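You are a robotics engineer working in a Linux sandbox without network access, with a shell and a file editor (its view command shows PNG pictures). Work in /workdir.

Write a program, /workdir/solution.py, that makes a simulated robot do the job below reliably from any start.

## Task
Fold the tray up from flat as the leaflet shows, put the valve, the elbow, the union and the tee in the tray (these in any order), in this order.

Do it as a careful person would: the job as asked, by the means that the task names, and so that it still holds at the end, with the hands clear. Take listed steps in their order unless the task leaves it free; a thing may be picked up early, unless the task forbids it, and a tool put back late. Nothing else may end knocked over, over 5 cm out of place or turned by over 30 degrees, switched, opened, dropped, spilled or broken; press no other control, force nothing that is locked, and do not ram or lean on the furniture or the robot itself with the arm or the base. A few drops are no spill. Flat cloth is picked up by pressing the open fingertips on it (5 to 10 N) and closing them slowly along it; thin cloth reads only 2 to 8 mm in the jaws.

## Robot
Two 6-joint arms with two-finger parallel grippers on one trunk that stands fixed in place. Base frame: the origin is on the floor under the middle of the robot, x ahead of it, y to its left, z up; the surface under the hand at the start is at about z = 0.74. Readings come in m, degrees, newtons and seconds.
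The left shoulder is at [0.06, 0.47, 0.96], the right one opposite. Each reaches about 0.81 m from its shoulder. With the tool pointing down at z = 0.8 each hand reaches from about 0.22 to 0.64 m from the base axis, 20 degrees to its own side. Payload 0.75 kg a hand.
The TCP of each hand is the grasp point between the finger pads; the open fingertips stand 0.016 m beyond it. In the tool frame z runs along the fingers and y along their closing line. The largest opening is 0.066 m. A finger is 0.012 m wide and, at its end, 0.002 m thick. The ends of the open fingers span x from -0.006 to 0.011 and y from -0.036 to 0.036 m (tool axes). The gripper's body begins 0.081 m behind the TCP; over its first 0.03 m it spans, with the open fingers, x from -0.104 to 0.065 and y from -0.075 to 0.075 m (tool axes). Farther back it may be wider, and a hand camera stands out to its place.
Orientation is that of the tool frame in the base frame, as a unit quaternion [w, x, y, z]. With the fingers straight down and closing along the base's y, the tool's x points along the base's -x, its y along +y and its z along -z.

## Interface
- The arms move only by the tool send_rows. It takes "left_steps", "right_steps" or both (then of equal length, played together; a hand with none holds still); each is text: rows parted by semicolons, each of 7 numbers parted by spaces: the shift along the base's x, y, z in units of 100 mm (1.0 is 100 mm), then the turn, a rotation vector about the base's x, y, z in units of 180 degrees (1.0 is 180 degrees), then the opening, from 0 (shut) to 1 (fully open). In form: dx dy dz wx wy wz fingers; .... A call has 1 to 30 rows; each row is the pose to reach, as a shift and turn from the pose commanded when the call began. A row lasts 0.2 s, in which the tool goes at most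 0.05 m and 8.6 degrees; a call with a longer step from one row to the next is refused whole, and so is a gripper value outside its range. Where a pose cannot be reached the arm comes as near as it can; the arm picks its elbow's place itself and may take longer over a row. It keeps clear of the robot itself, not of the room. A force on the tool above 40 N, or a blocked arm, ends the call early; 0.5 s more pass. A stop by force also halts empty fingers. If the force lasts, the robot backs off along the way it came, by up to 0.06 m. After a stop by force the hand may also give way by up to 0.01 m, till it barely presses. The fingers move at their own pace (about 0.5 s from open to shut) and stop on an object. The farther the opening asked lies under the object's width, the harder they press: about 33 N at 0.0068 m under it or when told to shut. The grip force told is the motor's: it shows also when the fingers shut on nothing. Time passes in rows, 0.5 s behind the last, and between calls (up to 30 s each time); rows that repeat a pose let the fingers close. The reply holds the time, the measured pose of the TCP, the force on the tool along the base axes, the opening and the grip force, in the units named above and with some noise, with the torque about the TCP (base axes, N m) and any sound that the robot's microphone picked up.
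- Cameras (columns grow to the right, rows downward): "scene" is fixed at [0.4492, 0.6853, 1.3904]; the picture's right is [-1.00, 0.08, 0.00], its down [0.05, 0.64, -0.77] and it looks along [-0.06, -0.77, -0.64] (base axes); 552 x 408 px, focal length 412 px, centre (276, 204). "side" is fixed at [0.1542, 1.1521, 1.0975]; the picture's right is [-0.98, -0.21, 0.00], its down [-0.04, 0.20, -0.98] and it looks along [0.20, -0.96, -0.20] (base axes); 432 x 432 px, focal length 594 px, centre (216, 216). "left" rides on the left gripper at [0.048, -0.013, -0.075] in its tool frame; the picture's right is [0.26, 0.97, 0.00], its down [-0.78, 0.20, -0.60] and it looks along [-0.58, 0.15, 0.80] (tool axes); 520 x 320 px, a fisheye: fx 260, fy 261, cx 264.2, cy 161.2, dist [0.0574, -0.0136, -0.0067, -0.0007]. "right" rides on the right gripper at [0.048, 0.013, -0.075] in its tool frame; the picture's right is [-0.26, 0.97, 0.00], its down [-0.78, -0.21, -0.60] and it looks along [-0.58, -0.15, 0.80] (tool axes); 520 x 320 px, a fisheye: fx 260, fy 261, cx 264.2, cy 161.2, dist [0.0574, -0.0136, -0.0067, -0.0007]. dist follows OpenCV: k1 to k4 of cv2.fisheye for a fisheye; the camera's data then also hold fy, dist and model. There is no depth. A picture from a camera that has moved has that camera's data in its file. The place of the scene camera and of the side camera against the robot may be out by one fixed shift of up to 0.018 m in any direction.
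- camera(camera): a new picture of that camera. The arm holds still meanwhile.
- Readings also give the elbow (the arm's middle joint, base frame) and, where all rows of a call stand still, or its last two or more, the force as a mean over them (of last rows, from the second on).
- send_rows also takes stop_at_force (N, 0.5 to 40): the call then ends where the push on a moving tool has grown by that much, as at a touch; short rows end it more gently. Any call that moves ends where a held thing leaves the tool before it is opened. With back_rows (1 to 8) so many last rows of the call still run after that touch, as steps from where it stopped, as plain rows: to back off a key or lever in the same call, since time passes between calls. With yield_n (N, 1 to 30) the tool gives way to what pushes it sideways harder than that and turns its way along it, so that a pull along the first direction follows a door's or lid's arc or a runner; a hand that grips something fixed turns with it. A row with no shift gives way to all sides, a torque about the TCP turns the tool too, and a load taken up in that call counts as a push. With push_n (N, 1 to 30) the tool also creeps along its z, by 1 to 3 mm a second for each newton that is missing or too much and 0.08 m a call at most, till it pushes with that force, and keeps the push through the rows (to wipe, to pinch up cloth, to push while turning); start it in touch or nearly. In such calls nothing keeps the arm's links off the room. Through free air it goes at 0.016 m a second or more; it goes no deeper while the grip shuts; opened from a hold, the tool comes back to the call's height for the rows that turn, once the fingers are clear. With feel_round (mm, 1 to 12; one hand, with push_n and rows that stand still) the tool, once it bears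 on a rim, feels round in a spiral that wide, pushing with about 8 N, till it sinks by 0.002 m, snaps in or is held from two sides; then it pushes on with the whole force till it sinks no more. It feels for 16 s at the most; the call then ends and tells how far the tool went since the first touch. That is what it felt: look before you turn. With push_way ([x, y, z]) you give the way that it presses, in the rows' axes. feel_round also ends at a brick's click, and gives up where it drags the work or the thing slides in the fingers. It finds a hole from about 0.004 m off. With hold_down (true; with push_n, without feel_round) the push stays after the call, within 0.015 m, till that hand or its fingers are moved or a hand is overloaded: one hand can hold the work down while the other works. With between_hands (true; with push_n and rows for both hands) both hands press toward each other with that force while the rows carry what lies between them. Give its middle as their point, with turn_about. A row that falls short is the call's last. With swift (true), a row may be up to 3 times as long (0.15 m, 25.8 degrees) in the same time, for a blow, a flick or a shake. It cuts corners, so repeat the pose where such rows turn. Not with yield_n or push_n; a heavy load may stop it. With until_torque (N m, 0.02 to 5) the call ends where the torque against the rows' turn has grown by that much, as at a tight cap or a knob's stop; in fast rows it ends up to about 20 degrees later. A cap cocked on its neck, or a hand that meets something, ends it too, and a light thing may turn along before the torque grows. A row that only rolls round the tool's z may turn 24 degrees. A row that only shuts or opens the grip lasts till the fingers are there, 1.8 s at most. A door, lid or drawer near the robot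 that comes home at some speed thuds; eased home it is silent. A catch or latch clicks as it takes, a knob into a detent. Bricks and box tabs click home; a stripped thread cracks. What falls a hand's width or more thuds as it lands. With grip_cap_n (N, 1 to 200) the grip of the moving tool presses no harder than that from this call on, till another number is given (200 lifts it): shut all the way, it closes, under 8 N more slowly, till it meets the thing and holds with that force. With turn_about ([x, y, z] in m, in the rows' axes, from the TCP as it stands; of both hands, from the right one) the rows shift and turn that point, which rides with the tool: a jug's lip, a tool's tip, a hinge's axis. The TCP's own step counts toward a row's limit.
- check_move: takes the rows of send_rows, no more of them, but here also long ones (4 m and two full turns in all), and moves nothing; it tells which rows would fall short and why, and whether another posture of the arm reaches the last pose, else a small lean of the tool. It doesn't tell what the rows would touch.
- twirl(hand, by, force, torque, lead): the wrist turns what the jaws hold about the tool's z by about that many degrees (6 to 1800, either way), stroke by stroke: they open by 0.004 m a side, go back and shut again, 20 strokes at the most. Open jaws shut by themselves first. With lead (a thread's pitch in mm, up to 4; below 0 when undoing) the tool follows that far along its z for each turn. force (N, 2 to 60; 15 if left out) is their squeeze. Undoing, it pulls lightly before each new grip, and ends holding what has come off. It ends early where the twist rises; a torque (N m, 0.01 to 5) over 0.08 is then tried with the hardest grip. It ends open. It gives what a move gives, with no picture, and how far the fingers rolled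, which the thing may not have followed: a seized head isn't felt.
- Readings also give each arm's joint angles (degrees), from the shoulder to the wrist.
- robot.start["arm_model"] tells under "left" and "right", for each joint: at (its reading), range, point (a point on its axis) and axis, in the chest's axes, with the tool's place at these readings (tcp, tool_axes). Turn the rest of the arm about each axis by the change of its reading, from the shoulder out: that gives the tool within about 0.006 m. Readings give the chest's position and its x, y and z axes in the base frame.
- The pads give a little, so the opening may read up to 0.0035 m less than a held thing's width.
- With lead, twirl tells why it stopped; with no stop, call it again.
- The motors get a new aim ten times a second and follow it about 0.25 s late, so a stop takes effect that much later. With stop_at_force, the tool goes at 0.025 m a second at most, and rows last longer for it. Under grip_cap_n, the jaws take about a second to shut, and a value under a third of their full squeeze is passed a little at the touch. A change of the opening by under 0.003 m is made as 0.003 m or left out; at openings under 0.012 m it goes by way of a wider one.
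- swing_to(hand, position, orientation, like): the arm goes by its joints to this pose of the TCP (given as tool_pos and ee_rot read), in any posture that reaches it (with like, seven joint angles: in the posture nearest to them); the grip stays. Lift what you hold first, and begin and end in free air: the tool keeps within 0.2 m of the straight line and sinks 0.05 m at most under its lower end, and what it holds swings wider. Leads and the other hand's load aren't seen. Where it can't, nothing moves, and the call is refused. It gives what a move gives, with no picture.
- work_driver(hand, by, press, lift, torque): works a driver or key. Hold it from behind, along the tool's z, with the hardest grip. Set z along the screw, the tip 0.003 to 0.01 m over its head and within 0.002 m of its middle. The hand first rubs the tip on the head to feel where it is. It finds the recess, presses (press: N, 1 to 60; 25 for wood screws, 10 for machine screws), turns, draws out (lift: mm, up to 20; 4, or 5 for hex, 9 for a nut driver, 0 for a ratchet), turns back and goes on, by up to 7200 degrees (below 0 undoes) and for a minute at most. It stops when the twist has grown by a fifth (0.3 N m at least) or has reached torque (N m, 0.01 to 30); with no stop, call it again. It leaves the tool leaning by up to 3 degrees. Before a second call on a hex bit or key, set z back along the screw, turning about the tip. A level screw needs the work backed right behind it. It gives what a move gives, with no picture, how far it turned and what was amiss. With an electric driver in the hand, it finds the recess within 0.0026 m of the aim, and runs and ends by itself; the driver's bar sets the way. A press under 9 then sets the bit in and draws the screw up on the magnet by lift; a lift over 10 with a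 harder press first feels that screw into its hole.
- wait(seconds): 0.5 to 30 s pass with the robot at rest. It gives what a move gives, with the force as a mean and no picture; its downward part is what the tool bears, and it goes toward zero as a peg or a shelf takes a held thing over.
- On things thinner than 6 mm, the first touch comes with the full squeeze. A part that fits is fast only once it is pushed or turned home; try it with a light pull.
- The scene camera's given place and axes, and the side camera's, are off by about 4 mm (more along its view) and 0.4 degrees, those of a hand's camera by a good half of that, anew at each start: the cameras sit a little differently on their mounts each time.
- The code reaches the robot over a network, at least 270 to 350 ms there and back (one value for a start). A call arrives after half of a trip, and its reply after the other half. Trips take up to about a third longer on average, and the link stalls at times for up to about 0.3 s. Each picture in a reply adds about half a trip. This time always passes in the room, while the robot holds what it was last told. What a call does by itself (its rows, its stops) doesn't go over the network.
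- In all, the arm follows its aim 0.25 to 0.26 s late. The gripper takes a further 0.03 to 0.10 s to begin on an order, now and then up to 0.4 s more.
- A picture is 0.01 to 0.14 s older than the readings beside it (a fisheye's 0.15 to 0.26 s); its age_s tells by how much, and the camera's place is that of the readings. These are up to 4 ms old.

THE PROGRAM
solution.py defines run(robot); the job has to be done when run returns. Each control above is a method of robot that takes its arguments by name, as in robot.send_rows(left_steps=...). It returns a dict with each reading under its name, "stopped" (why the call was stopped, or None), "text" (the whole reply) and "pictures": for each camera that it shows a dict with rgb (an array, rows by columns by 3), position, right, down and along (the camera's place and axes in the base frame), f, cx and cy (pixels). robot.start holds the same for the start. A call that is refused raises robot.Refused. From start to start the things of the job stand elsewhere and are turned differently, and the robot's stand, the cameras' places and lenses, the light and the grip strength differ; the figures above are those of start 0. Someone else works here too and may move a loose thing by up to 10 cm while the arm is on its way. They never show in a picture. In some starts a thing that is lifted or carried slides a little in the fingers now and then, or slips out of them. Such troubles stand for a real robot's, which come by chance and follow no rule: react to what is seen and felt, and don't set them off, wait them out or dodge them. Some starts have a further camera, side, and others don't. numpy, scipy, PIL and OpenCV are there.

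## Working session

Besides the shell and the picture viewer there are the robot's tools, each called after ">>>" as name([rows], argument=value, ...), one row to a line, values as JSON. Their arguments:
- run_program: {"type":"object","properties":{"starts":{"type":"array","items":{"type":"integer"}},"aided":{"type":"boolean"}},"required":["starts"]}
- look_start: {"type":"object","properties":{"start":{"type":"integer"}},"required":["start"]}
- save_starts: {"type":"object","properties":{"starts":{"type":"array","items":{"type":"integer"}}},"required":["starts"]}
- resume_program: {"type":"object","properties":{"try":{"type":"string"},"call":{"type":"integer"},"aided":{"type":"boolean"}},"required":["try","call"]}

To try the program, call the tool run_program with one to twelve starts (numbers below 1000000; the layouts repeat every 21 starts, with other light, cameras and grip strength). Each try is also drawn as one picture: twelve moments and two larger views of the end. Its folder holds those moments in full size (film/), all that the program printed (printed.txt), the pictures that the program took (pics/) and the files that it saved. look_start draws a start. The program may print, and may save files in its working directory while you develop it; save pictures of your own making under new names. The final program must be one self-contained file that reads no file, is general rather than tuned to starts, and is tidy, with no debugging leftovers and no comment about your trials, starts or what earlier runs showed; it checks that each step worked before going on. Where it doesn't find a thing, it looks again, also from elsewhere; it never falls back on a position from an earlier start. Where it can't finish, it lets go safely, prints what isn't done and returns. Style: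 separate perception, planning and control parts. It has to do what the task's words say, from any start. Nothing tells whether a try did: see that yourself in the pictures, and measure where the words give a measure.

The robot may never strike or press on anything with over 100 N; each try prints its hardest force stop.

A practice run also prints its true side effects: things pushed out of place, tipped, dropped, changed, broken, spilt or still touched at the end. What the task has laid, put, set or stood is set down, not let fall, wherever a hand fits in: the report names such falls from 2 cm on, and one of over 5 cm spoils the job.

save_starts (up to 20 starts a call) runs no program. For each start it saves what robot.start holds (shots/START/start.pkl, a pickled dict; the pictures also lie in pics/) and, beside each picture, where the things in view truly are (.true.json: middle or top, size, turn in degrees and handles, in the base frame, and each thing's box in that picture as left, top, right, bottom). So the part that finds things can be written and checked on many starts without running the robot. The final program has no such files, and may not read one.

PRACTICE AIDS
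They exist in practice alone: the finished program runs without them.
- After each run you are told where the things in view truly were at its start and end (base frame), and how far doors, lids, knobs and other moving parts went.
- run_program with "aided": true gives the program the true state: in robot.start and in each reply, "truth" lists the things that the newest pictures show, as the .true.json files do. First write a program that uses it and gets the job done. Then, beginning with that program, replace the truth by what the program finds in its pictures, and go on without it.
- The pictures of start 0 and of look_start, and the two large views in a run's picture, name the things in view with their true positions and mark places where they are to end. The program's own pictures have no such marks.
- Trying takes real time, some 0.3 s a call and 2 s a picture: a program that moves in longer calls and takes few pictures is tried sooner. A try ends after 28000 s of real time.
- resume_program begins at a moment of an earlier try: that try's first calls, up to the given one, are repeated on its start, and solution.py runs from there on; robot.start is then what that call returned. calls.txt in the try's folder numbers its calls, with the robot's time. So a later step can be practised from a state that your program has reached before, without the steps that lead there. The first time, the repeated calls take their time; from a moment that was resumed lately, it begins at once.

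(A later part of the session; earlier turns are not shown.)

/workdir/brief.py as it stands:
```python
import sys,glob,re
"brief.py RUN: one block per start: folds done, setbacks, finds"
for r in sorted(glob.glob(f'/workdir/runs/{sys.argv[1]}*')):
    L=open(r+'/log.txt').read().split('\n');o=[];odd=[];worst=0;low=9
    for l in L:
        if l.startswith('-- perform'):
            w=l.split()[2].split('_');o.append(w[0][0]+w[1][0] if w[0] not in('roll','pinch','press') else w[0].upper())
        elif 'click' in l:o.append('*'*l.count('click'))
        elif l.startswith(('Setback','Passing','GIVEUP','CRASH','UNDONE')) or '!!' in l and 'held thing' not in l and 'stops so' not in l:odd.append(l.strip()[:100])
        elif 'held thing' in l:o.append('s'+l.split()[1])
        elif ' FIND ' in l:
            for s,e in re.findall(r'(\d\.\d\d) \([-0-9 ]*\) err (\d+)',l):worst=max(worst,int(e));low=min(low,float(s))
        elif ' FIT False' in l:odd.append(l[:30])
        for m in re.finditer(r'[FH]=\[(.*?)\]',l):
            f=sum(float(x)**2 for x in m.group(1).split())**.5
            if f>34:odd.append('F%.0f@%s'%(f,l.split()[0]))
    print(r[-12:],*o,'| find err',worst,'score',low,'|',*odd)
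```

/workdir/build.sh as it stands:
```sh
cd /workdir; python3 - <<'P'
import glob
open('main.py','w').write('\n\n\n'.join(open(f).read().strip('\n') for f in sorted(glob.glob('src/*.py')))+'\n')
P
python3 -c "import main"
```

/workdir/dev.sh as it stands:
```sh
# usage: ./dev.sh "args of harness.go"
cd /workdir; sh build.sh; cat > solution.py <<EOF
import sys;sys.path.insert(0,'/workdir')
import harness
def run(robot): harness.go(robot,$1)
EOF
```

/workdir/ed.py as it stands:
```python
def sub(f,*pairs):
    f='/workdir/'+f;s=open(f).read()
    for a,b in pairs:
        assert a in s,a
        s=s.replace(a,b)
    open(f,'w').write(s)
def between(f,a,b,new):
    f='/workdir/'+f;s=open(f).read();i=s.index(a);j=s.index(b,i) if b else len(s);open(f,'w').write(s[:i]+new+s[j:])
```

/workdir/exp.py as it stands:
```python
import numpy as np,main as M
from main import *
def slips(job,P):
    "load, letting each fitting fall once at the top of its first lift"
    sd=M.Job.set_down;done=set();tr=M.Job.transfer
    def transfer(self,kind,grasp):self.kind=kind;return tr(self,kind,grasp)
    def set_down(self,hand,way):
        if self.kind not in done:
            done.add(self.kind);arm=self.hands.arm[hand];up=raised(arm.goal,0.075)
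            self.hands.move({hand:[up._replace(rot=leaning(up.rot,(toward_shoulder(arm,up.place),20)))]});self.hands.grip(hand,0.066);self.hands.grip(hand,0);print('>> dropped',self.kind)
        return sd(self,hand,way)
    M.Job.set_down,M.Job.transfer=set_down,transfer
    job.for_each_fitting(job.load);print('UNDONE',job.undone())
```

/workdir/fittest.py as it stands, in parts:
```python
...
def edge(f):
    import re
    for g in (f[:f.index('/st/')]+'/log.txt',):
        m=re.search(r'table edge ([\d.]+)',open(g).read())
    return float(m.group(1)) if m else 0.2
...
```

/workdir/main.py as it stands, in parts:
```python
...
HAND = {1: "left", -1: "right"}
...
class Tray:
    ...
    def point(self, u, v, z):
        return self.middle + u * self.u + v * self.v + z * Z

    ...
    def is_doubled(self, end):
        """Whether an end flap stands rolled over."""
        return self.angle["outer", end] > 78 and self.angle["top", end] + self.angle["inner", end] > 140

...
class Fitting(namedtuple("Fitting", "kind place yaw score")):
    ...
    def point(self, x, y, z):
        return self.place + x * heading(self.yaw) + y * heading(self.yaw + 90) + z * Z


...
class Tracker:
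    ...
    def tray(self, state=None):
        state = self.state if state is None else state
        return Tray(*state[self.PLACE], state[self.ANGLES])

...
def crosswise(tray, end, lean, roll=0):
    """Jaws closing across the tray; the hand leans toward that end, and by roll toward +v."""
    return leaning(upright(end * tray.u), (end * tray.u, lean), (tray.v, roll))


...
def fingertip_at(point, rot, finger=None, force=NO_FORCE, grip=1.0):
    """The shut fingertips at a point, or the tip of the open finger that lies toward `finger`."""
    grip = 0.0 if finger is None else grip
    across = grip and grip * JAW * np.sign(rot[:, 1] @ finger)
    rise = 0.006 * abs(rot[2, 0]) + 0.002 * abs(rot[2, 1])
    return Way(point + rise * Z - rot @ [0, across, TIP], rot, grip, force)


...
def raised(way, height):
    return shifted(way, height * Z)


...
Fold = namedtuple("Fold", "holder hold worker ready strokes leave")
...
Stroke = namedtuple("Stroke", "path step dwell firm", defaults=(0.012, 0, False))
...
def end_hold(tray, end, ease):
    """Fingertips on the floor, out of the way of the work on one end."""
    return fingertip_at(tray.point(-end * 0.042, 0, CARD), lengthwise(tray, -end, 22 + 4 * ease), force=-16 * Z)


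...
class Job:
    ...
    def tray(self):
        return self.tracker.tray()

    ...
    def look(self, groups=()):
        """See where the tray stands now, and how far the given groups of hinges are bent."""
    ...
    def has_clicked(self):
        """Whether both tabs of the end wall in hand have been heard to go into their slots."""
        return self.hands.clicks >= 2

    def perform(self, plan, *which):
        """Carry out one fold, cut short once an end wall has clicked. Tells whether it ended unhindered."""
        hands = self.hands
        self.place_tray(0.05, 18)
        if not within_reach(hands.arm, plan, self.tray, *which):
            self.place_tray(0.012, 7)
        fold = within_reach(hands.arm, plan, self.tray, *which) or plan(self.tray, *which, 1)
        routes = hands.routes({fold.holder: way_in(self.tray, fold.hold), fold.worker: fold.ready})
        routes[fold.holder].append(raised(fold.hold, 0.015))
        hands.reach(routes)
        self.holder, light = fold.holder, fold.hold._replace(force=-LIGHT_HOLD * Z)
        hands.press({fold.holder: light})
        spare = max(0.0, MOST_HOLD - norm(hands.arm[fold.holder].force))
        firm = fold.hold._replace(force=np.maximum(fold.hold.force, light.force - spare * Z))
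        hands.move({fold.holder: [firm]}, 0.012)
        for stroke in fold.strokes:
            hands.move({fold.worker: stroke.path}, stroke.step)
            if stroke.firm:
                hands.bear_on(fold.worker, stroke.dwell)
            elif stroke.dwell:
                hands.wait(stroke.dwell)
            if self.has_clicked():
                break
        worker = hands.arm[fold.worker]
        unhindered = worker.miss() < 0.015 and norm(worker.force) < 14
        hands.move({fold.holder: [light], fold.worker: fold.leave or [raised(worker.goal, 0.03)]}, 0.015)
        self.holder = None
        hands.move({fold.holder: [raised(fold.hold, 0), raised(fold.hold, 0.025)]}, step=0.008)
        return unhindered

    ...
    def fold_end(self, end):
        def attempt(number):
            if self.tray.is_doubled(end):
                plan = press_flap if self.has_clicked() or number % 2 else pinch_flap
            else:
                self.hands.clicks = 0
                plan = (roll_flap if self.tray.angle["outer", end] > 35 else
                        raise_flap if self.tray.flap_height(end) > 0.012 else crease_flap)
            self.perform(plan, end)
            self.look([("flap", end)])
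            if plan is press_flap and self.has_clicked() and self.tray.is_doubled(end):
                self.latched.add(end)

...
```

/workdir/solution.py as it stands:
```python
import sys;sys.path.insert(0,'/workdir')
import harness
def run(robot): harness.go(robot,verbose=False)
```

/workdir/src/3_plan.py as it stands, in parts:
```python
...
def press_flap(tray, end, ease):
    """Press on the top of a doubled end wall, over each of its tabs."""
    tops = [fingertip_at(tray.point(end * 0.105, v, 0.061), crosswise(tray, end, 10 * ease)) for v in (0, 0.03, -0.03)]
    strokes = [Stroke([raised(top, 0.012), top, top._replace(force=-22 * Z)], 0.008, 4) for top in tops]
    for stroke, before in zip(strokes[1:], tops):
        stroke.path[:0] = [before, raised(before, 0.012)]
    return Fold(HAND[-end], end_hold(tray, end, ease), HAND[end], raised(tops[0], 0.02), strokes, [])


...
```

>>> run_program(starts=[104,105,106,107], aided=true)

```text
start 104: the program ran to its end; ended at 1032 s after 407 calls; force stops 0; side effects: none; picture: runs/070_start104/film.png
truly, at the start (base frame, m): tray middle [0.417, -0.125, 0.741], turned -118.0 degrees; valve middle [0.681, 0.194, 0.763], turned 83.0 degrees; tray inside top [0.42, -0.127, 0.743], turned -118.0 degrees; elbow middle [0.367, -0.497, 0.752], turned -118.0 degrees; union middle [0.302, 0.216, 0.761], turned 16.0 degrees; tee middle [0.447, -0.361, 0.752], turned -20.0 degrees; tray left front ear middle [0.393, 0.042, 0.741], turned to 0.0 degrees (shut 90.0, open 0.0); tray front wall middle [0.328, -0.078, 0.741], turned to 0.0 degrees (shut 90.0, open 0.0); tray left outer wall middle [0.481, -0.004, 0.741], turned to 0.0 degrees (shut 90.0, open 0.0); tray left wall top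 middle [0.496, 0.025, 0.741], turned to 0.0 degrees (shut 90.0, open 0.0); tray left inner wall middle [0.511, 0.053, 0.741], turned to 0.0 degrees (shut 90.0, open 0.0); tray right back ear middle [0.441, -0.293, 0.741], turned to 0.0 degrees (shut 90.0, open 0.0); tray right wall top middle [0.337, -0.275, 0.741], turned to 0.0 degrees (shut 90.0, open 0.0); tray right outer wall middle [0.353, -0.247, 0.741], turned to 0.0 degrees (shut 90.0, open 0.0); tray right inner wall middle [0.323, -0.304, 0.741], turned to 0.0 degrees (shut 90.0, open 0.0); tray right front ear middle [0.265, -0.2, 0.741], turned to 0.0 degrees (shut 90.0, open 0.0)
truly, at the end (base frame, m): tray middle [0.415, 0.001, 0.741], turned -74.0 degrees; valve middle [0.436, 0.055, 0.766], turned -161.0 degrees; tray inside top [0.419, 0.002, 0.743], turned -74.0 degrees; elbow middle [0.467, -0.031, 0.755], turned -76.0 degrees; union middle [0.36, 0.03, 0.764], turned 17.0 degrees; tee middle [0.4, -0.05, 0.755], turned 17.0 degrees; tray right wall top middle [0.444, -0.1, 0.8], turned to 86.7 degrees (shut 90.0, open 0.0); tray left wall top middle [0.385, 0.102, 0.8], turned to 85.3 degrees (shut 90.0, open 0.0); tray right outer wall middle [0.445, -0.103, 0.771], turned to 89.5 degrees (shut 90.0, open 0.0); tray left outer wall middle [0.384, 0.105, 0.771], turned to 89.5 degrees (shut 90.0, open 0.0); tray right inner wall middle [0.443, -0.096, 0.771], turned to 92.6 degrees (shut 90.0, open 0.0); tray left inner wall middle [0.386, 0.098, 0.771], turned to 94.0 degrees (shut 90.0, open 0.0); tray left front ear middle [0.347, 0.091, 0.77], turned to 89.6 degrees (shut 90.0, open 0.0); tray right front ear middle [0.406, -0.111, 0.77], turned to 89.6 degrees (shut 90.0, open 0.0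); tray right back ear middle [0.482, -0.089, 0.77], turned to 89.6 degrees (shut 90.0, open 0.0); tray left back ear middle [0.423, 0.113, 0.77], turned to 89.6 degrees (shut 90.0, open 0.0)
truly, parts that move: tray left front ear turns from 90 (shut) to 0 (open) degrees: 0 at the start, -69.9 to 137.6 on the way, 89.6 at the end; tray front wall turns from 90 (shut) to 0 (open) degrees: 0 at the start, 0 to 158.3 on the way, 89.4 at the end; tray left outer wall turns from 90 (shut) to 0 (open) degrees: 0 at the start, 0 to 91.9 on the way, 89.5 at the end; tray left wall top turns from 90 (shut) to 0 (open) degrees: 0 at the start, -0.2 to 97.9 on the way, 85.3 at the end; tray left inner wall turns from 90 (shut) to 0 (open) degrees: 0 at the start, -0.4 to 109.6 on the way, 94 at the end; tray right back ear turns from 90 (shut) to 0 (open) degrees: 0 at the start, -71.4 to 135.6 on the way, 89.6 at the end; tray right wall top turns from 90 (shut) to 0 (open) degrees: 0 at the start, 0 to 99 on the way, 86.7 at the end; tray right outer wall turns from 90 (shut) to 0 (open) degrees: 0 at the start, -0.1 to 90.4 on the way, 89.5 at the end

start 105: the program ran to its end; ended at 1027 s after 410 calls; force stops 0; side effects: none; picture: runs/070_start105/film.png
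truly, at the start (base frame, m): tray middle [0.347, -0.01, 0.741], turned 78.0 degrees; valve middle [0.398, 0.339, 0.763], turned 95.0 degrees; tray inside top [0.344, -0.009, 0.743], turned 78.0 degrees; elbow middle [0.296, -0.331, 0.752], turned -92.0 degrees; union middle [0.54, 0.269, 0.761], turned 174.0 degrees; tee middle [0.375, -0.342, 0.752], turned 66.0 degrees; tray right wall top middle [0.382, 0.156, 0.741], turned to 0.0 degrees (shut 90.0, open 0.0); tray right outer wall middle [0.375, 0.125, 0.741], turned to 0.0 degrees (shut 90.0, open 0.0); tray right inner wall middle [0.388, 0.188, 0.741], turned to 0.0 degrees (shut 90.0, open 0.0); tray right front ear middle [0.472, 0.104, 0.741], turned to 0.0 degrees (shut 90.0, open 0.0); tray right back ear middle [0.278, 0.144, 0.741], turned to 0.0 degrees (shut 90.0, open 0.0); tray left outer wall middle [0.32, -0.145, 0.741], turned to 0.0 degrees (shut 90.0, open 0.0); tray left wall top middle [0.313, -0.176, 0.741], turned to 0.0 degrees (shut 90.0, open 0.0); tray left inner wall middle [0.307, -0.208, 0.741], turned to 0.0 degrees (shut 90.0, open 0.0); tray front wall middle [0.446, -0.03, 0.741], turned to 0.0 degrees (shut 90.0, open 0.0); tray back wall middle [0.249, 0.01, 0.741], turned to -0.0 degrees (shut 90.0, open 0.0)
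truly, at the end (base frame, m): tray middle [0.42, 0.004, 0.741], turned 104.0 degrees; valve middle [0.447, 0.055, 0.766], turned -168.0 degrees; tray inside top [0.416, 0.004, 0.743], turned 104.0 degrees; elbow middle [0.47, -0.029, 0.755], turned -78.0 degrees; union middle [0.377, 0.038, 0.764], turned -167.0 degrees; tee middle [0.408, -0.044, 0.755], turned 13.0 degrees; tray right wall top middle [0.395, 0.107, 0.8], turned to 89.8 degrees (shut 90.0, open 0.0); tray left wall top middle [0.445, -0.098, 0.8], turned to 84.5 degrees (shut 90.0, open 0.0); tray right outer wall middle [0.394, 0.11, 0.771], turned to 89.5 degrees (shut 90.0, open 0.0); tray left outer wall middle [0.446, -0.101, 0.771], turned to 89.5 degrees (shut 90.0, open 0.0); tray right inner wall middle [0.396, 0.103, 0.771], turned to 89.5 degrees (shut 90.0, open 0.0); tray left inner wall middle [0.444, -0.094, 0.772], turned to 94.8 degrees (shut 90.0, open 0.0); tray right front ear middle [0.433, 0.116, 0.77], turned to 89.6 degrees (shut 90.0, open 0.0); tray right back ear middle [0.356, 0.097, 0.77], turned to 89.6 degrees (shut 90.0, open 0.0); tray left front ear middle [0.484, -0.088, 0.77], turned to 89.6 degrees (shut 90.0, open 0.0); tray left back ear middle [0.407, -0.107, 0.77], turned to 89.6 degrees (shut 90.0, open 0.0)
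truly, parts that move: tray right wall top turns from 90 (shut) to 0 (open) degrees: 0 at the start, -0.8 to 98.2 on the way, 89.8 at the end; tray right outer wall turns from 90 (shut) to 0 (open) degrees: 0 at the start, 0 to 90.9 on the way, 89.5 at the end; tray right inner wall turns from 90 (shut) to 0 (open) degrees: 0 at the start, 0 to 109.7 on the way, 89.5 at the end; tray right front ear turns from 90 (shut) to 0 (open) degrees: 0 at the start, -71 to 129.5 on the way, 89.6 at the end; tray right back ear turns from 90 (shut) to 0 (open) degrees: 0 at the start, -74 to 135.2 on the way, 89.6 at the end; tray left outer wall turns from 90 (shut) to 0 (open) degrees: 0 at the start, 0 to 90.4 on the way, 89.5 at the end; tray left wall top turns from 90 (shut) to 0 (open) degrees: 0 at the start, -1.4 to 99.2 on the way, 84.5 at the end; tray left inner wall turns from 90 (shut) to 0 (open) degrees: 0 at the start, 0 to 108.7 on the way, 94.8 at the end

start 106: the program ran to its end; ended at 972 s after 388 calls; force stops 0; side effects: none; picture: runs/070_start106/film.png
truly, at the start (base frame, m): tray middle [0.444, -0.136, 0.741], turned -132.0 degrees; valve middle [0.58, 0.286, 0.763], turned -173.0 degrees; tray inside top [0.447, -0.139, 0.743], turned -132.0 degrees; elbow middle [0.56, -0.376, 0.752], turned 56.0 degrees; union middle [0.318, 0.222, 0.761], turned -171.0 degrees; tee middle [0.361, -0.433, 0.752], turned 59.0 degrees; tray right outer wall middle [0.353, -0.239, 0.741], turned to 0.0 degrees (shut 90.0, open 0.0); tray right wall top middle [0.332, -0.263, 0.741], turned to 0.0 degrees (shut 90.0, open 0.0); tray right back ear middle [0.428, -0.305, 0.741], turned to 0.0 degrees (shut 90.0, open 0.0);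 tray right inner wall middle [0.31, -0.287, 0.741], turned to 0.0 degrees (shut 90.0, open 0.0); tray right front ear middle [0.279, -0.173, 0.741], turned to 0.0 degrees (shut 90.0, open 0.0); tray front wall middle [0.369, -0.069, 0.741], turned to 0.0 degrees (shut 90.0, open 0.0); tray back wall middle [0.52, -0.203, 0.741], turned to 0.0 degrees (shut 90.0, open 0.0); tray left front ear middle [0.461, 0.032, 0.741], turned to 0.0 degrees (shut 90.0, open 0.0); tray left outer wall middle [0.536, -0.033, 0.741], turned to 0.0 degrees (shut 90.0, open 0.0); tray left back ear middle [0.61, -0.1, 0.741], turned to 0.0 degrees (shut 90.0, open 0.0)
truly, at the end (base frame, m): tray middle [0.411, 0.0, 0.741], turned -77.0 degrees; valve middle [0.434, 0.046, 0.766], turned -167.0 degrees; tray inside top [0.415, 0.001, 0.743], turned -77.0 degrees; elbow middle [0.461, -0.032, 0.755], turned 17.0 degrees; union middle [0.36, 0.028, 0.764], turned -168.0 degrees; tee middle [0.396, -0.048, 0.755], turned 13.0 degrees; tray left wall top middle [0.387, 0.102, 0.799], turned to 90.7 degrees (shut 90.0, open 0.0); tray right wall top middle [0.435, -0.103, 0.8], turned to 89.3 degrees (shut 90.0, open 0.0); tray left outer wall middle [0.386, 0.105, 0.771], turned to 89.5 degrees (shut 90.0, open 0.0); tray right outer wall middle [0.436, -0.106, 0.771], turned to 89.5 degrees (shut 90.0, open 0.0); tray left inner wall middle [0.388, 0.099, 0.771], turned to 88.6 degrees (shut 90.0, open 0.0); tray right inner wall middle [0.434, -0.099, 0.771], turned to 90.0 degrees (shut 90.0, open 0.0); tray left back ear middle [0.426, 0.111, 0.77], turned to 89.6 degrees (shut 90.0, open 0.0); tray left front ear middle [0.349, 0.093, 0.77], turned to 89.6 degrees (shut 90.0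, open 0.0); tray right back ear middle [0.474, -0.093, 0.77], turned to 89.6 degrees (shut 90.0, open 0.0); tray right front ear middle [0.397, -0.112, 0.77], turned to 89.6 degrees (shut 90.0, open 0.0)
truly, parts that move: tray right outer wall turns from 90 (shut) to 0 (open) degrees: 0 at the start, 0 to 90.4 on the way, 89.5 at the end; tray right wall top turns from 90 (shut) to 0 (open) degrees: 0 at the start, -1.7 to 98.3 on the way, 89.3 at the end; tray right back ear turns from 90 (shut) to 0 (open) degrees: 0 at the start, -72.3 to 129.7 on the way, 89.6 at the end; tray right inner wall turns from 90 (shut) to 0 (open) degrees: 0 at the start, -0.1 to 109 on the way, 90 at the end; tray right front ear turns from 90 (shut) to 0 (open) degrees: 0 at the start, -69.4 to 128.7 on the way, 89.6 at the end; tray front wall turns from 90 (shut) to 0 (open) degrees: 0 at the start, 0 to 158.2 on the way, 89.4 at the end; tray back wall turns from 90 (shut) to 0 (open) degrees: 0 at the start, 0 to 159.1 on the way, 89.4 at the end; tray left front ear turns from 90 (shut) to 0 (open) degrees: 0 at the start, -69.4 to 140 on the way, 89.6 at the end

start 107: the program ran to its end; ended at 1069 s after 429 calls; force stops 0; side effects: none; picture: runs/070_start107/film.png
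truly, at the start (base frame, m): tray middle [0.385, 0.141, 0.741], turned -104.0 degrees; valve middle [0.298, 0.373, 0.763], turned 86.0 degrees; tray inside top [0.389, 0.14, 0.743], turned -104.0 degrees; elbow middle [0.528, -0.099, 0.752], turned -163.0 degrees; union middle [0.361, 0.44, 0.761], turned 0.0 degrees; tee middle [0.4, -0.205, 0.752], turned -149.0 degrees; tray right front ear middle [0.256, 0.031, 0.741], turned to 0.0 degrees (shut 90.0, open 0.0); tray right wall top middle [0.345, -0.024, 0.741], turned to 0.0 degrees (shut 90.0, open 0.0); tray right inner wall middle [0.338, -0.055, 0.741], turned to 0.0 degrees (shut 90.0, open 0.0); tray right outer wall middle [0.353, 0.007, 0.741], turned to 0.0 degrees (shut 90.0, open 0.0); tray left wall top middle [0.425, 0.306, 0.741], turned to 0.0 degrees (shut 90.0, open 0.0); tray left outer wall middle [0.418, 0.275, 0.741], turned to 0.0 degrees (shut 90.0, open 0.0); tray left inner wall middle [0.433, 0.337, 0.741], turned to 0.0 degrees (shut 90.0, open 0.0); tray left front ear middle [0.321, 0.298, 0.741], turned to 0.0 degrees (shut 90.0, open 0.0); tray left back ear middle [0.514, 0.251, 0.741], turned to 0.0 degrees (shut 90.0, open 0.0); tray right back ear middle [0.449, -0.016, 0.741], turned to 0.0 degrees (shut 90.0, open 0.0)
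truly, at the end (base frame, m): tray middle [0.413, 0.01, 0.741], turned -76.0 degrees; valve middle [0.435, 0.06, 0.766], turned 14.0 degrees; tray inside top [0.417, 0.011, 0.743], turned -76.0 degrees; elbow middle [0.457, -0.023, 0.755], turned -165.0 degrees; union middle [0.369, 0.048, 0.764], turned 14.0 degrees; tee middle [0.397, -0.038, 0.755], turned -166.0 degrees; tray right wall top middle [0.438, -0.092, 0.8], turned to 89.8 degrees (shut 90.0, open 0.0); tray left wall top middle [0.388, 0.112, 0.8], turned to 80.3 degrees (shut 90.0, open 0.0); tray right outer wall middle [0.439, -0.095, 0.771], turned to 89.5 degrees (shut 90.0, open 0.0); tray left outer wall middle [0.387, 0.115, 0.771], turned to 89.6 degrees (shut 90.0, open 0.0); tray right inner wall middle [0.437, -0.088, 0.771], turned to 89.5 degrees (shut 90.0, open 0.0); tray left inner wall middle [0.389, 0.109, 0.772], turned to 98.9 degrees (shut 90.0, open 0.0); tray right back ear middle [0.477, -0.083, 0.77], turned to 89.6 degrees (shut 90.0, open 0.0); tray right front ear middle [0.4, -0.101, 0.77], turned to 89.6 degrees (shut 90.0, open 0.0); tray left back ear middle [0.427, 0.122, 0.77], turned to 89.6 degrees (shut 90.0, open 0.0); tray left front ear middle [0.35, 0.103, 0.77], turned to 89.6 degrees (shut 90.0, open 0.0)
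truly, parts that move: tray right front ear turns from 90 (shut) to 0 (open) degrees: 0 at the start, -67.1 to 140.7 on the way, 89.6 at the end; tray right wall top turns from 90 (shut) to 0 (open) degrees: 0 at the start, -0.6 to 99.1 on the way, 89.8 at the end; tray right inner wall turns from 90 (shut) to 0 (open) degrees: 0 at the start, -0.8 to 110.6 on the way, 89.5 at the end; tray right outer wall turns from 90 (shut) to 0 (open) degrees: 0 at the start, 0 to 90.4 on the way, 89.5 at the end; tray left wall top turns from 90 (shut) to 0 (open) degrees: 0 at the start, 0 to 98.3 on the way, 80.3 at the end; tray left outer wall turns from 90 (shut) to 0 (open) degrees: 0 at the start, 0 to 91 on the way, 89.6 at the end; tray left inner wall turns from 90 (shut) to 0 (open) degrees: 0 at the start, 0 to 109.4 on the way, 98.9 at the end; tray left front ear turns from 90 (shut) to 0 (open) degrees: 0 at the start, -67.1 to 128.7 on the way, 89.6 at the end
```

```bash
cd /workdir; python3 brief.py 070; grep -n "FIND\|Setback\|Passing\|thud\|== step 1 \|== step 2 " runs/070_start104/log.txt | cut -c1-170 | head -30
```

```text
070_start104 cw cw rw rw fe fe fe fe cf rf ROLL ** PRESS cf rf ROLL ** PRESS | find err 8 score 0.61 | UNDONE 0
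070_start105 s22 cw cw rw rw fe fe fe fe cf rf ROLL s229 PRESS ** cf rf ROLL PRESS ** | find err 6 score 0.57 | UNDONE 0
070_start106 cw cw rw rw fe fe fe fe cf rf ROLL ** PRESS cf rf ROLL s259 PRESS ** | find err 6 score 0.66 | !! 39 left hand out of reach, approached as far as the arm can: row 2 (row 2: the arm can't take tha Setback: a move ended early (out of reach). UNDONE 0
070_start107 cw cw rw rw fe fe fe fe cf rf ROLL s254 ** PRESS cf rf ROLL s312 PRESS ** | find err 7 score 0.37 | UNDONE 0
4:[14] FIND union 0.91 (302 222) err 6/0; tee 0.84 (446 -360) err 1/-1; valve 0.76 (684 198) err 5/-5; elbow 0.72 (366 -500) err 3/-2;
5:[14] FIND union 0.91 (302 222) err 6/0; tee 0.84 (446 -360) err 1/-1; valve 0.76 (684 198) err 5/-5; elbow 0.72 (366 -500) err 3/-2;
7:== step 1 at call 14 t=16.6
8:[17] FIND union 0.96 (304 216) err 2/0;
9:[36] FIND tee 0.92 (446 -356) err 5/2;
10:== step 2 at call 52 t=94.9
74:[297] FIND valve 0.89 (686 194) err 5/1;
77:[321] FIND valve 0.86 (478 370) err 5/2;
80:[341] FIND valve 0.73 (436 56) err 1/-4;
81:[344] FIND union 0.73 (312 342) err 5/0;
84:[362] FIND union 0.90 (358 30) err 2/0; valve 0.77 (436 54) err 1/-4;
85:[365] FIND elbow 0.89 (366 -496) err 1/-2;
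88:[384] FIND union 0.90 (358 30) err 2/0; valve 0.74 (436 56) err 1/-1; elbow 0.62 (466 -32) err 1/-5;
89:[388] FIND tee 0.93 (468 -432) err 4/-1;
92:[407] FIND union 0.90 (358 30) err 2/0; valve 0.74 (436 56) err 1/-4; tee 0.68 (394 -44) err 8/-2; elbow 0.61 (466 -32) err 1/-5;
```

```bash
cd /workdir && grep -n "perform\|== step\|click\|true" runs/070_start107/log.txt | sed -n '28,70p' | cut -c1-150; sed -n 8,22p runs/070_start106/log.txt | cut -c1-330
```

```text
46:      true (414 7 15.0) W 86? 85? E 76 76 79 84 L 0 0 -0 R 0 0 -0
47:== step 9 at call 222 t=561.9
48:-- perform crease_flap (1,)
50:      true (413 5 14.0) W 84? 85? E 77 76 79 84 L 13 1 -0 R 0 0 -0
51:-- perform raise_flap (1,)
53:      true (412 8 14.0) W 82? 81? E 80 80 79 84 L 49 1 3 R 1 0 -0
54:-- perform roll_flap (1,)
56:   !! 263 heard: click, click
58:      true (413 11 14.0) W 88? 88? E 90 90 79 84 L 90 80 99 R 1 0 -0
59:-- perform press_flap (1,)
61:      true (412 11 14.0) W 88? 88? E 90 90 79 84 L 90 80 99 R 0 0 -0
62:== step 10 at call 279 t=723.1
63:-- perform crease_flap (-1,)
65:      true (414 11 14.0) W 88? 89? E 90 90 78 83 L 90 80 99 R 15 0 0
66:-- perform raise_flap (-1,)
68:      true (413 10 14.0) W 88? 89? E 90 90 85 86 L 90 80 99 R 49 1 4
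69:-- perform roll_flap (-1,)
72:      true (414 10 14.0) W 88? 89? E 90 90 90 90 L 90 80 99 R 90 78 102
73:-- perform press_flap (-1,)
74:   !! 333 heard: click, click
76:      true (413 10 14.0) W 89? 89? E 90 90 90 90 L 90 80 99 R 90 90 90
77:== step 11 at call 339 t=897.0
80:      true (413 10 14.0) W 89? 89? E 90 90 90 90 L 90 80 99 R 90 90 90
84:      true (413 10 14.0) W 89? 89? E 90 90 90 90 L 90 80 99 R 90 90 90
88:      true (413 10 14.0) W 89? 89? E 90 90 90 90 L 90 80 99 R 90 90 90
92:      true (413 10 14.0) W 89? 89? E 90 90 90 90 L 90 80 99 R 90 90 90
94:== step 12 at call 429 t=1068.1
[17] FIND union 0.75 (324 222) err 6/0;
== step 2 at call 34 t=58.5
   !! 39 left hand out of reach, approached as far as the arm can: row 2 (row 2: the arm can't take that pose from this posture; short by 0.009 m and 0.0 degrees)
Setback: a move ended early (out of reach).
[46] FIT True 1.02 (421 1 3.4) W -0 -1 E -0 -1 1 1 L -1 -0 0 R 1 -1 -0 
      true (419 2 3.0) W 0? 0? E 0 0 0 0 L -0 0 0 R -0 0 -0
[53] FIT True 1.01 (409 3 9.2) W 0 -1 E -0 -0 1 1 L -0 -0 -0 R 1 -1 -1 
      true (408 5 9.0) W 0? 0? E 0 0 0 0 L -0 0 0 R -0 0 -0
[59] FIT True 1.02 (409 2 12.4) W 0 -0 E -0 -0 1 1 L -0 -0 -0 R 1 -1 -1 
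      true (408 3 12.0) W 0? 0? E 0 0 0 0 L 0 0 0 R -0 0 -0
-- perform crease_wall (-1, 10.5)
[72] FIT True 1.02 (408 4 12.1) W 0 17 E -0 0 1 1 L 0 -0 -0 R 1 -1 -1 
      true (407 5 12.0) W 1? 20? E -0 0 -0 0 L 1 0 0 R 0 0 -0
-- perform crease_wall (1, 10.5)
[87] FIT True 1.02 (409 3 12.0) W 16 19 E -0 0 1 1 L 0 -0 -0 R 1 -1 -1 
```

```bash
cd /workdir && ls runs/070_start107/st/at* | tr '\n' ' '; cat >> exp.py <<'E'
def presses(job,P):
    "press the left end at several places and report the true angles while pressing"
    H=job.hands
    for u in (0.105,0.102,0.099,0.096):
        def plan(tray,end,ease):
            tops=[fingertip_at(tray.point(end*u,v,0.061),crosswise(tray,end,10*ease)) for v in (0,)]
            strokes=[Stroke([raised(top,0.012),top,top._replace(force=-22*Z)],0.008,4) for top in tops]
            return Fold(HAND[-end],end_hold(tray,end,ease),HAND[end],raised(tops[0],0.02),strokes,[])
        print('>> u',u);job.perform(plan,1);job.look([('flap',1)])
E
sh dev.sh "resume='070_start107',first=10,last=9,verbose=True,extra=__import__('exp').presses"
```

```text
runs/070_start107/st/at107.pkl runs/070_start107/st/at120.pkl runs/070_start107/st/at132.pkl runs/070_start107/st/at155.pkl runs/070_start107/st/at177.pkl runs/070_start107/st/at188.pkl runs/070_start107/st/at199.pkl runs/070_start107/st/at211.pkl runs/070_start107/st/at222.pkl runs/070_start107/st/at235.pkl runs/070_start107/st/at247.pkl runs/070_start107/st/at269.pkl runs/070_start107/st/at279.pkl runs/070_start107/st/at291.pkl runs/070_start107/st/at304.pkl runs/070_start107/st/at329.pkl 
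```

>>> resume_program(try="070_start107", call=279, aided=true)

```text
start 107: the program ran to its end; ended at 829 s after 40 calls; force stops 0; side effects: none; picture: runs/071_start107/film.png
truly, at the start (base frame, m): tray middle [0.385, 0.141, 0.741], turned -104.0 degrees; valve middle [0.298, 0.373, 0.763], turned 86.0 degrees; tray inside top [0.389, 0.14, 0.743], turned -104.0 degrees; elbow middle [0.528, -0.099, 0.752], turned -163.0 degrees; union middle [0.361, 0.44, 0.761], turned 0.0 degrees; tee middle [0.4, -0.205, 0.752], turned -149.0 degrees; tray right front ear middle [0.256, 0.031, 0.741], turned to 0.0 degrees (shut 90.0, open 0.0); tray right wall top middle [0.345, -0.024, 0.741], turned to 0.0 degrees (shut 90.0, open 0.0); tray right inner wall middle [0.338, -0.055, 0.741], turned to 0.0 degrees (shut 90.0, open 0.0); tray right outer wall middle [0.353, 0.007, 0.741], turned to 0.0 degrees (shut 90.0, open 0.0); tray left wall top middle [0.425, 0.306, 0.741], turned to 0.0 degrees (shut 90.0, open 0.0); tray left outer wall middle [0.418, 0.275, 0.741], turned to 0.0 degrees (shut 90.0, open 0.0); tray left inner wall middle [0.433, 0.337, 0.741], turned to 0.0 degrees (shut 90.0, open 0.0); tray left front ear middle [0.321, 0.298, 0.741], turned to 0.0 degrees (shut 90.0, open 0.0); tray left back ear middle [0.514, 0.251, 0.741], turned to 0.0 degrees (shut 90.0, open 0.0); tray right back ear middle [0.449, -0.016, 0.741], turned to 0.0 degrees (shut 90.0, open 0.0)
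truly, at the end (base frame, m): tray middle [0.413, 0.013, 0.741], turned -76.0 degrees; valve middle [0.466, 0.466, 0.763], turned 91.0 degrees; tray inside top [0.417, 0.014, 0.743], turned -76.0 degrees; elbow middle [0.46, -0.374, 0.752], turned -158.0 degrees; union middle [0.345, 0.49, 0.761], turned 0.0 degrees; tee middle [0.284, -0.335, 0.752], turned -149.0 degrees; tray left wall top middle [0.387, 0.115, 0.799], turned to 91.6 degrees (shut 90.0, open 0.0); tray right back ear middle [0.48, -0.085, 0.77], turned to 78.6 degrees (shut 90.0, open 0.0); tray right inner wall middle [0.463, -0.183, 0.742], turned to -0.0 degrees (shut 90.0, open 0.0); tray right front ear middle [0.401, -0.103, 0.77], turned to 83.4 degrees (shut 90.0, open 0.0); tray left outer wall middle [0.386, 0.118, 0.771], turned to 89.5 degrees (shut 90.0, open 0.0); tray right wall top middle [0.455, -0.152, 0.742], turned to 0.1 degrees (shut 90.0, open 0.0); tray left inner wall middle [0.388, 0.111, 0.771], turned to 87.7 degrees (shut 90.0, open 0.0); tray left back ear middle [0.426, 0.125, 0.77], turned to 89.6 degrees (shut 90.0, open 0.0); tray left front ear middle [0.348, 0.105, 0.77], turned to 89.6 degrees (shut 90.0, open 0.0); tray right outer wall middle [0.447, -0.121, 0.742], turned to 0.5 degrees (shut 90.0, open 0.0)
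truly, parts that move: tray right front ear turns from 90 (shut) to 0 (open) degrees: 0 at the start, -67.1 to 140.7 on the way, 83.4 at the end; tray right wall top turns from 90 (shut) to 0 (open) degrees: 0 at the start, 0 to 0.1 on the way, 0.1 at the end; tray right inner wall turns from 90 (shut) to 0 (open) degrees: 0 at the start, 0 to 0 on the way, -0 at the end; tray right outer wall turns from 90 (shut) to 0 (open) degrees: 0 at the start, 0 to 3.3 on the way, 0.5 at the end; tray left wall top turns from 90 (shut) to 0 (open) degrees: 0 at the start, 0 to 98.3 on the way, 91.6 at the end; tray left outer wall turns from 90 (shut) to 0 (open) degrees: 0 at the start, 0 to 91 on the way, 89.5 at the end; tray left inner wall turns from 90 (shut) to 0 (open) degrees: 0 at the start, 0 to 109.4 on the way, 87.7 at the end; tray left front ear turns from 90 (shut) to 0 (open) degrees: 0 at the start, -67.1 to 128.7 on the way, 89.6 at the end
```

```bash
cd /workdir && cut -c1-190 runs/071_start107/log.txt | grep -v FIT
```

```text
== step 10 at call 279 t=724.0
UNDONE 5
>> u 0.105
-- perform plan (1,)
[280] r e=[1 1 0]/0.5 d1 l e=[-1  1  1]/0.6 d11 (412 11 14.5) W 88 88 E 90 90 79 84 L 90 80 99 R 0 0? -0? ro=0 lo=0
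[281] r e=[ 0 -1  0]/0.3 d1 F=[-2 -2 22] (412 11 14.5) W 88 88 E 90 90 79 84 L 90 80 99 R 0 0? -0? ro=0
[282] r e=[ 0 -1  0]/0.4 d1 F=[-2 -2 25] (412 11 14.5) W 88 88 E 90 90 79 84 L 90 80 99 R 0 0? -0? ro=0
[283] l e=[ 1  0 -2]/0.7 d11 F=[-2  2 26] H=[-2 -1 22] (412 11 14.5) W 88 88 E 90 90 79 84 L 90 85 94 R 0 0? -0? lo=0
[285] r e=[ 0 -1  0]/0.3 d1 F=[-2 -3 10] l e=[-1  1  3]/0.9 d11 (412 11 14.5) W 88 88 E 90 90 79 84 L 90 87 92 R 0 0? -0? ro=0 lo=0
[286] r e=[2 1 0]/0.4 d1 (413 12 14.5) W 88 88 E 90 90 79 84 L 90 87 92 R 0 0? -0? ro=0
[287] l e=[0 0 3]/0.7 d11 r e=[1 1 0]/0.5 d1 (413 12 14.0) W 88? 88? E 90 90 79 84 L 90 87 92 R 0 0 -0 lo=66 ro=66
      true (413 12 14.0) W 88? 88? E 90 90 79 84 L 90 87 92 R 0 0 -0
>> u 0.102
-- perform plan (1,)
[290] r e=[1 1 1]/0.2 d1 l e=[0 1 2]/0.6 d11 (413 12 14.5) W 88 88 E 90 90 79 84 L 90 87 92 R 0 0? -0? ro=0 lo=0
[291] r e=[ 0 -2  0]/0.3 d1 F=[-3 -3 22] (413 12 14.5) W 88 88 E 90 90 79 84 L 90 87 92 R 0 0? -0? ro=0
[292] r e=[ 0 -2  0]/0.6 d1 F=[-3 -2 24] (413 12 14.5) W 88 88 E 90 90 79 84 L 90 87 92 R 0 0? -0? ro=0
[293] l e=[ 0  0 -2]/0.6 d11 F=[-2  2 28] H=[-2 -1 25] (413 12 14.5) W 88 88 E 90 90 79 84 L 90 91 89 R 0 0? -0? lo=0
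[295] r e=[ 0 -2  0]/0.5 d1 F=[-3 -5  8] l e=[-1  1  2]/0.8 d11 (413 12 14.5) W 88 88 E 90 90 79 83 L 90 91 89 R 0 0? -0? ro=0 lo=0
[296] r e=[ 2  1 -1]/0.4 d1 (413 12 14.5) W 88 88 E 90 90 79 83 L 90 91 89 R 0 0? -0? ro=0
[297] l e=[1 0 2]/0.8 d11 r e=[1 0 0]/0.5 d1 (413 12 14.0) W 88? 88? E 90 90 79 83 L 90 91 89 R 0 0 -0 lo=66 ro=66
      true (413 12 14.0) W 88? 88? E 90 90 79 83 L 90 91 89 R 0 0 -0
>> u 0.099
-- perform plan (1,)
[300] r e=[1 1 1]/0.4 d1 l e=[0 1 1]/0.7 d11 (413 12 14.5) W 88 88 E 90 90 79 83 L 90 91 89 R 0 0? -0? ro=0 lo=0
[301] r e=[ 0 -1  0]/0.3 d1 F=[ 0  0 19] (413 12 14.5) W 88 88 E 90 90 79 83 L 90 91 89 R 0 0? -0? ro=0
[302] r e=[ 0 -1  0]/0.3 d1 F=[ 0  2 22] (413 12 14.5) W 88 88 E 90 90 79 83 L 90 91 89 R 0 0? -0? ro=0
[303] l e=[ 1  0 -2]/0.8 d11 F=[-3  1 28] H=[ 0  2 22] (413 12 14.5) W 88 88 E 90 90 79 83 L 90 91 89 R 0 0? -0? lo=0
[305] r e=[ 0 -1  0]/0.4 d1 F=[-1 -1  9] l e=[-1  1  2]/0.7 d11 (413 12 14.5) W 88 88 E 90 90 79 83 L 90 91 88 R 0 0? -0? ro=0 lo=0
[306] r e=[ 1 -1 -2]/0.3 d1 (413 12 14.5) W 88 88 E 90 90 79 83 L 90 91 88 R 0 0? -0? ro=0
[307] l e=[ 1 -1  2]/0.6 d11 r e=[1 0 0]/0.4 d1 (413 12 14.0) W 88? 88? E 90 90 79 83 L 90 91 88 R 0 0 -0 lo=66 ro=66
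      true (413 12 14.0) W 88? 88? E 90 90 79 83 L 90 91 88 R 0 0 -0
>> u 0.096
-- perform plan (1,)
[310] r e=[-1  1 -1]/0.3 d1 l e=[0 2 0]/0.6 d11 (413 12 14.5) W 88 88 E 90 90 79 83 L 90 91 88 R 0 0? -0? ro=0 lo=0
[311] r e=[0 0 0]/0.3 d1 F=[-1  2 19] (413 12 14.5) W 88 88 E 90 90 79 83 L 90 91 88 R 0 0? -0? ro=0
[312] r e=[0 0 0]/0.3 d1 F=[-2  0 23] (413 12 14.5) W 88 88 E 90 90 79 83 L 90 91 88 R 0 0? -0? ro=0
[313] l e=[ 0  1 -2]/0.8 d11 F=[-3  2 28] H=[ 0  1 21] (413 12 14.5) W 88 88 E 90 90 79 83 L 90 91 88 R 0 0? -0? lo=0
[315] r e=[0 0 0]/0.2 d1 F=[-1 -2  7] l e=[-1  2  3]/0.8 d11 (413 12 14.5) W 88 88 E 90 90 79 83 L 90 92 88 R 0 0? -0? ro=0 lo=0
[316] r e=[-1 -2 -3]/0.6 d1 (413 13 14.5) W 88 88 E 90 90 79 83 L 90 92 88 R 0 0? -0? ro=0
[317] l e=[0 1 3]/0.8 d11 r e=[1 0 1]/0.4 d1 (413 13 14.0) W 88? 88? E 90 90 79 83 L 90 92 88 R 0 0 -0 lo=66 ro=66
      true (413 13 14.0) W 88? 88? E 90 90 79 83 L 90 92 88 R 0 0 -0
```

```bash
cd /workdir && python3 - <<'E'
from ed import *
sub('src/3_plan.py',
('''    """Press on the top of a doubled end wall, over each of its tabs."""
    tops = [fingertip_at(tray.point(end * 0.105, v, 0.061), crosswise(tray, end, 10 * ease)) for v in (0, 0.03, -0.03)]
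''','''    """Press on the top of a doubled end wall and over each of its tabs, each time nearer to its inner edge."""
    tops = [fingertip_at(tray.point(end * u, v, 0.061), crosswise(tray, end, 10 * ease))
            for u, v in ((0.105, 0), (0.102, 0.03), (0.099, -0.03))]
'''))
E
grep -n "has_clicked" src/5_job.py
```

```text
151:    def has_clicked(self):
176:            if self.has_clicked():
220:                plan = press_flap if self.has_clicked() or number % 2 else pinch_flap
227:            if plan is press_flap and self.has_clicked() and self.tray.is_doubled(end):
```

```bash
cd /workdir && python3 - <<'E'
from ed import *
sub('src/5_job.py',
('''        """Carry out one fold, cut short once an end wall has clicked. Tells whether it ended unhindered."""
        hands = self.hands
''','''        """Carry out one fold, cut short if an end wall clicks meanwhile. Tells whether it ended unhindered."""
        hands, clicked = self.hands, self.has_clicked()
'''),
('''            if self.has_clicked():
                break
''','''            if self.has_clicked() and not clicked:
                break
'''),
('''            self.perform(plan, end)
            self.look([("flap", end)])
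            if plan is press_flap and self.has_clicked() and self.tray.is_doubled(end):
''','''            seating = self.has_clicked()
            self.perform(plan, end)
            self.look([("flap", end)])
            if seating and self.tray.is_doubled(end):
'''))
E
sh build.sh; cp main.py solution.py; sed -n '/def fold_end/,/clicks = 0$/p' solution.py; sed -n '/def fold_end/,+22p' solution.py | tail -12
```

```text
    def fold_end(self, end):
        def attempt(number):
            if self.tray.is_doubled(end):
                plan = press_flap if self.has_clicked() or number % 2 else pinch_flap
            else:
                self.hands.clicks = 0
            if seating and self.tray.is_doubled(end):
                self.latched.add(end)

        self.until(lambda: end in self.latched, attempt, 15, "an end wall would not latch")
        self.hands.clicks = 0

    # ---------------------------------------------------------------- moving the fittings

    def others(self, kind):
        return [fitting for fitting in self.seen.values() if fitting.kind != kind]

    def approach(self, kind, plan):
```

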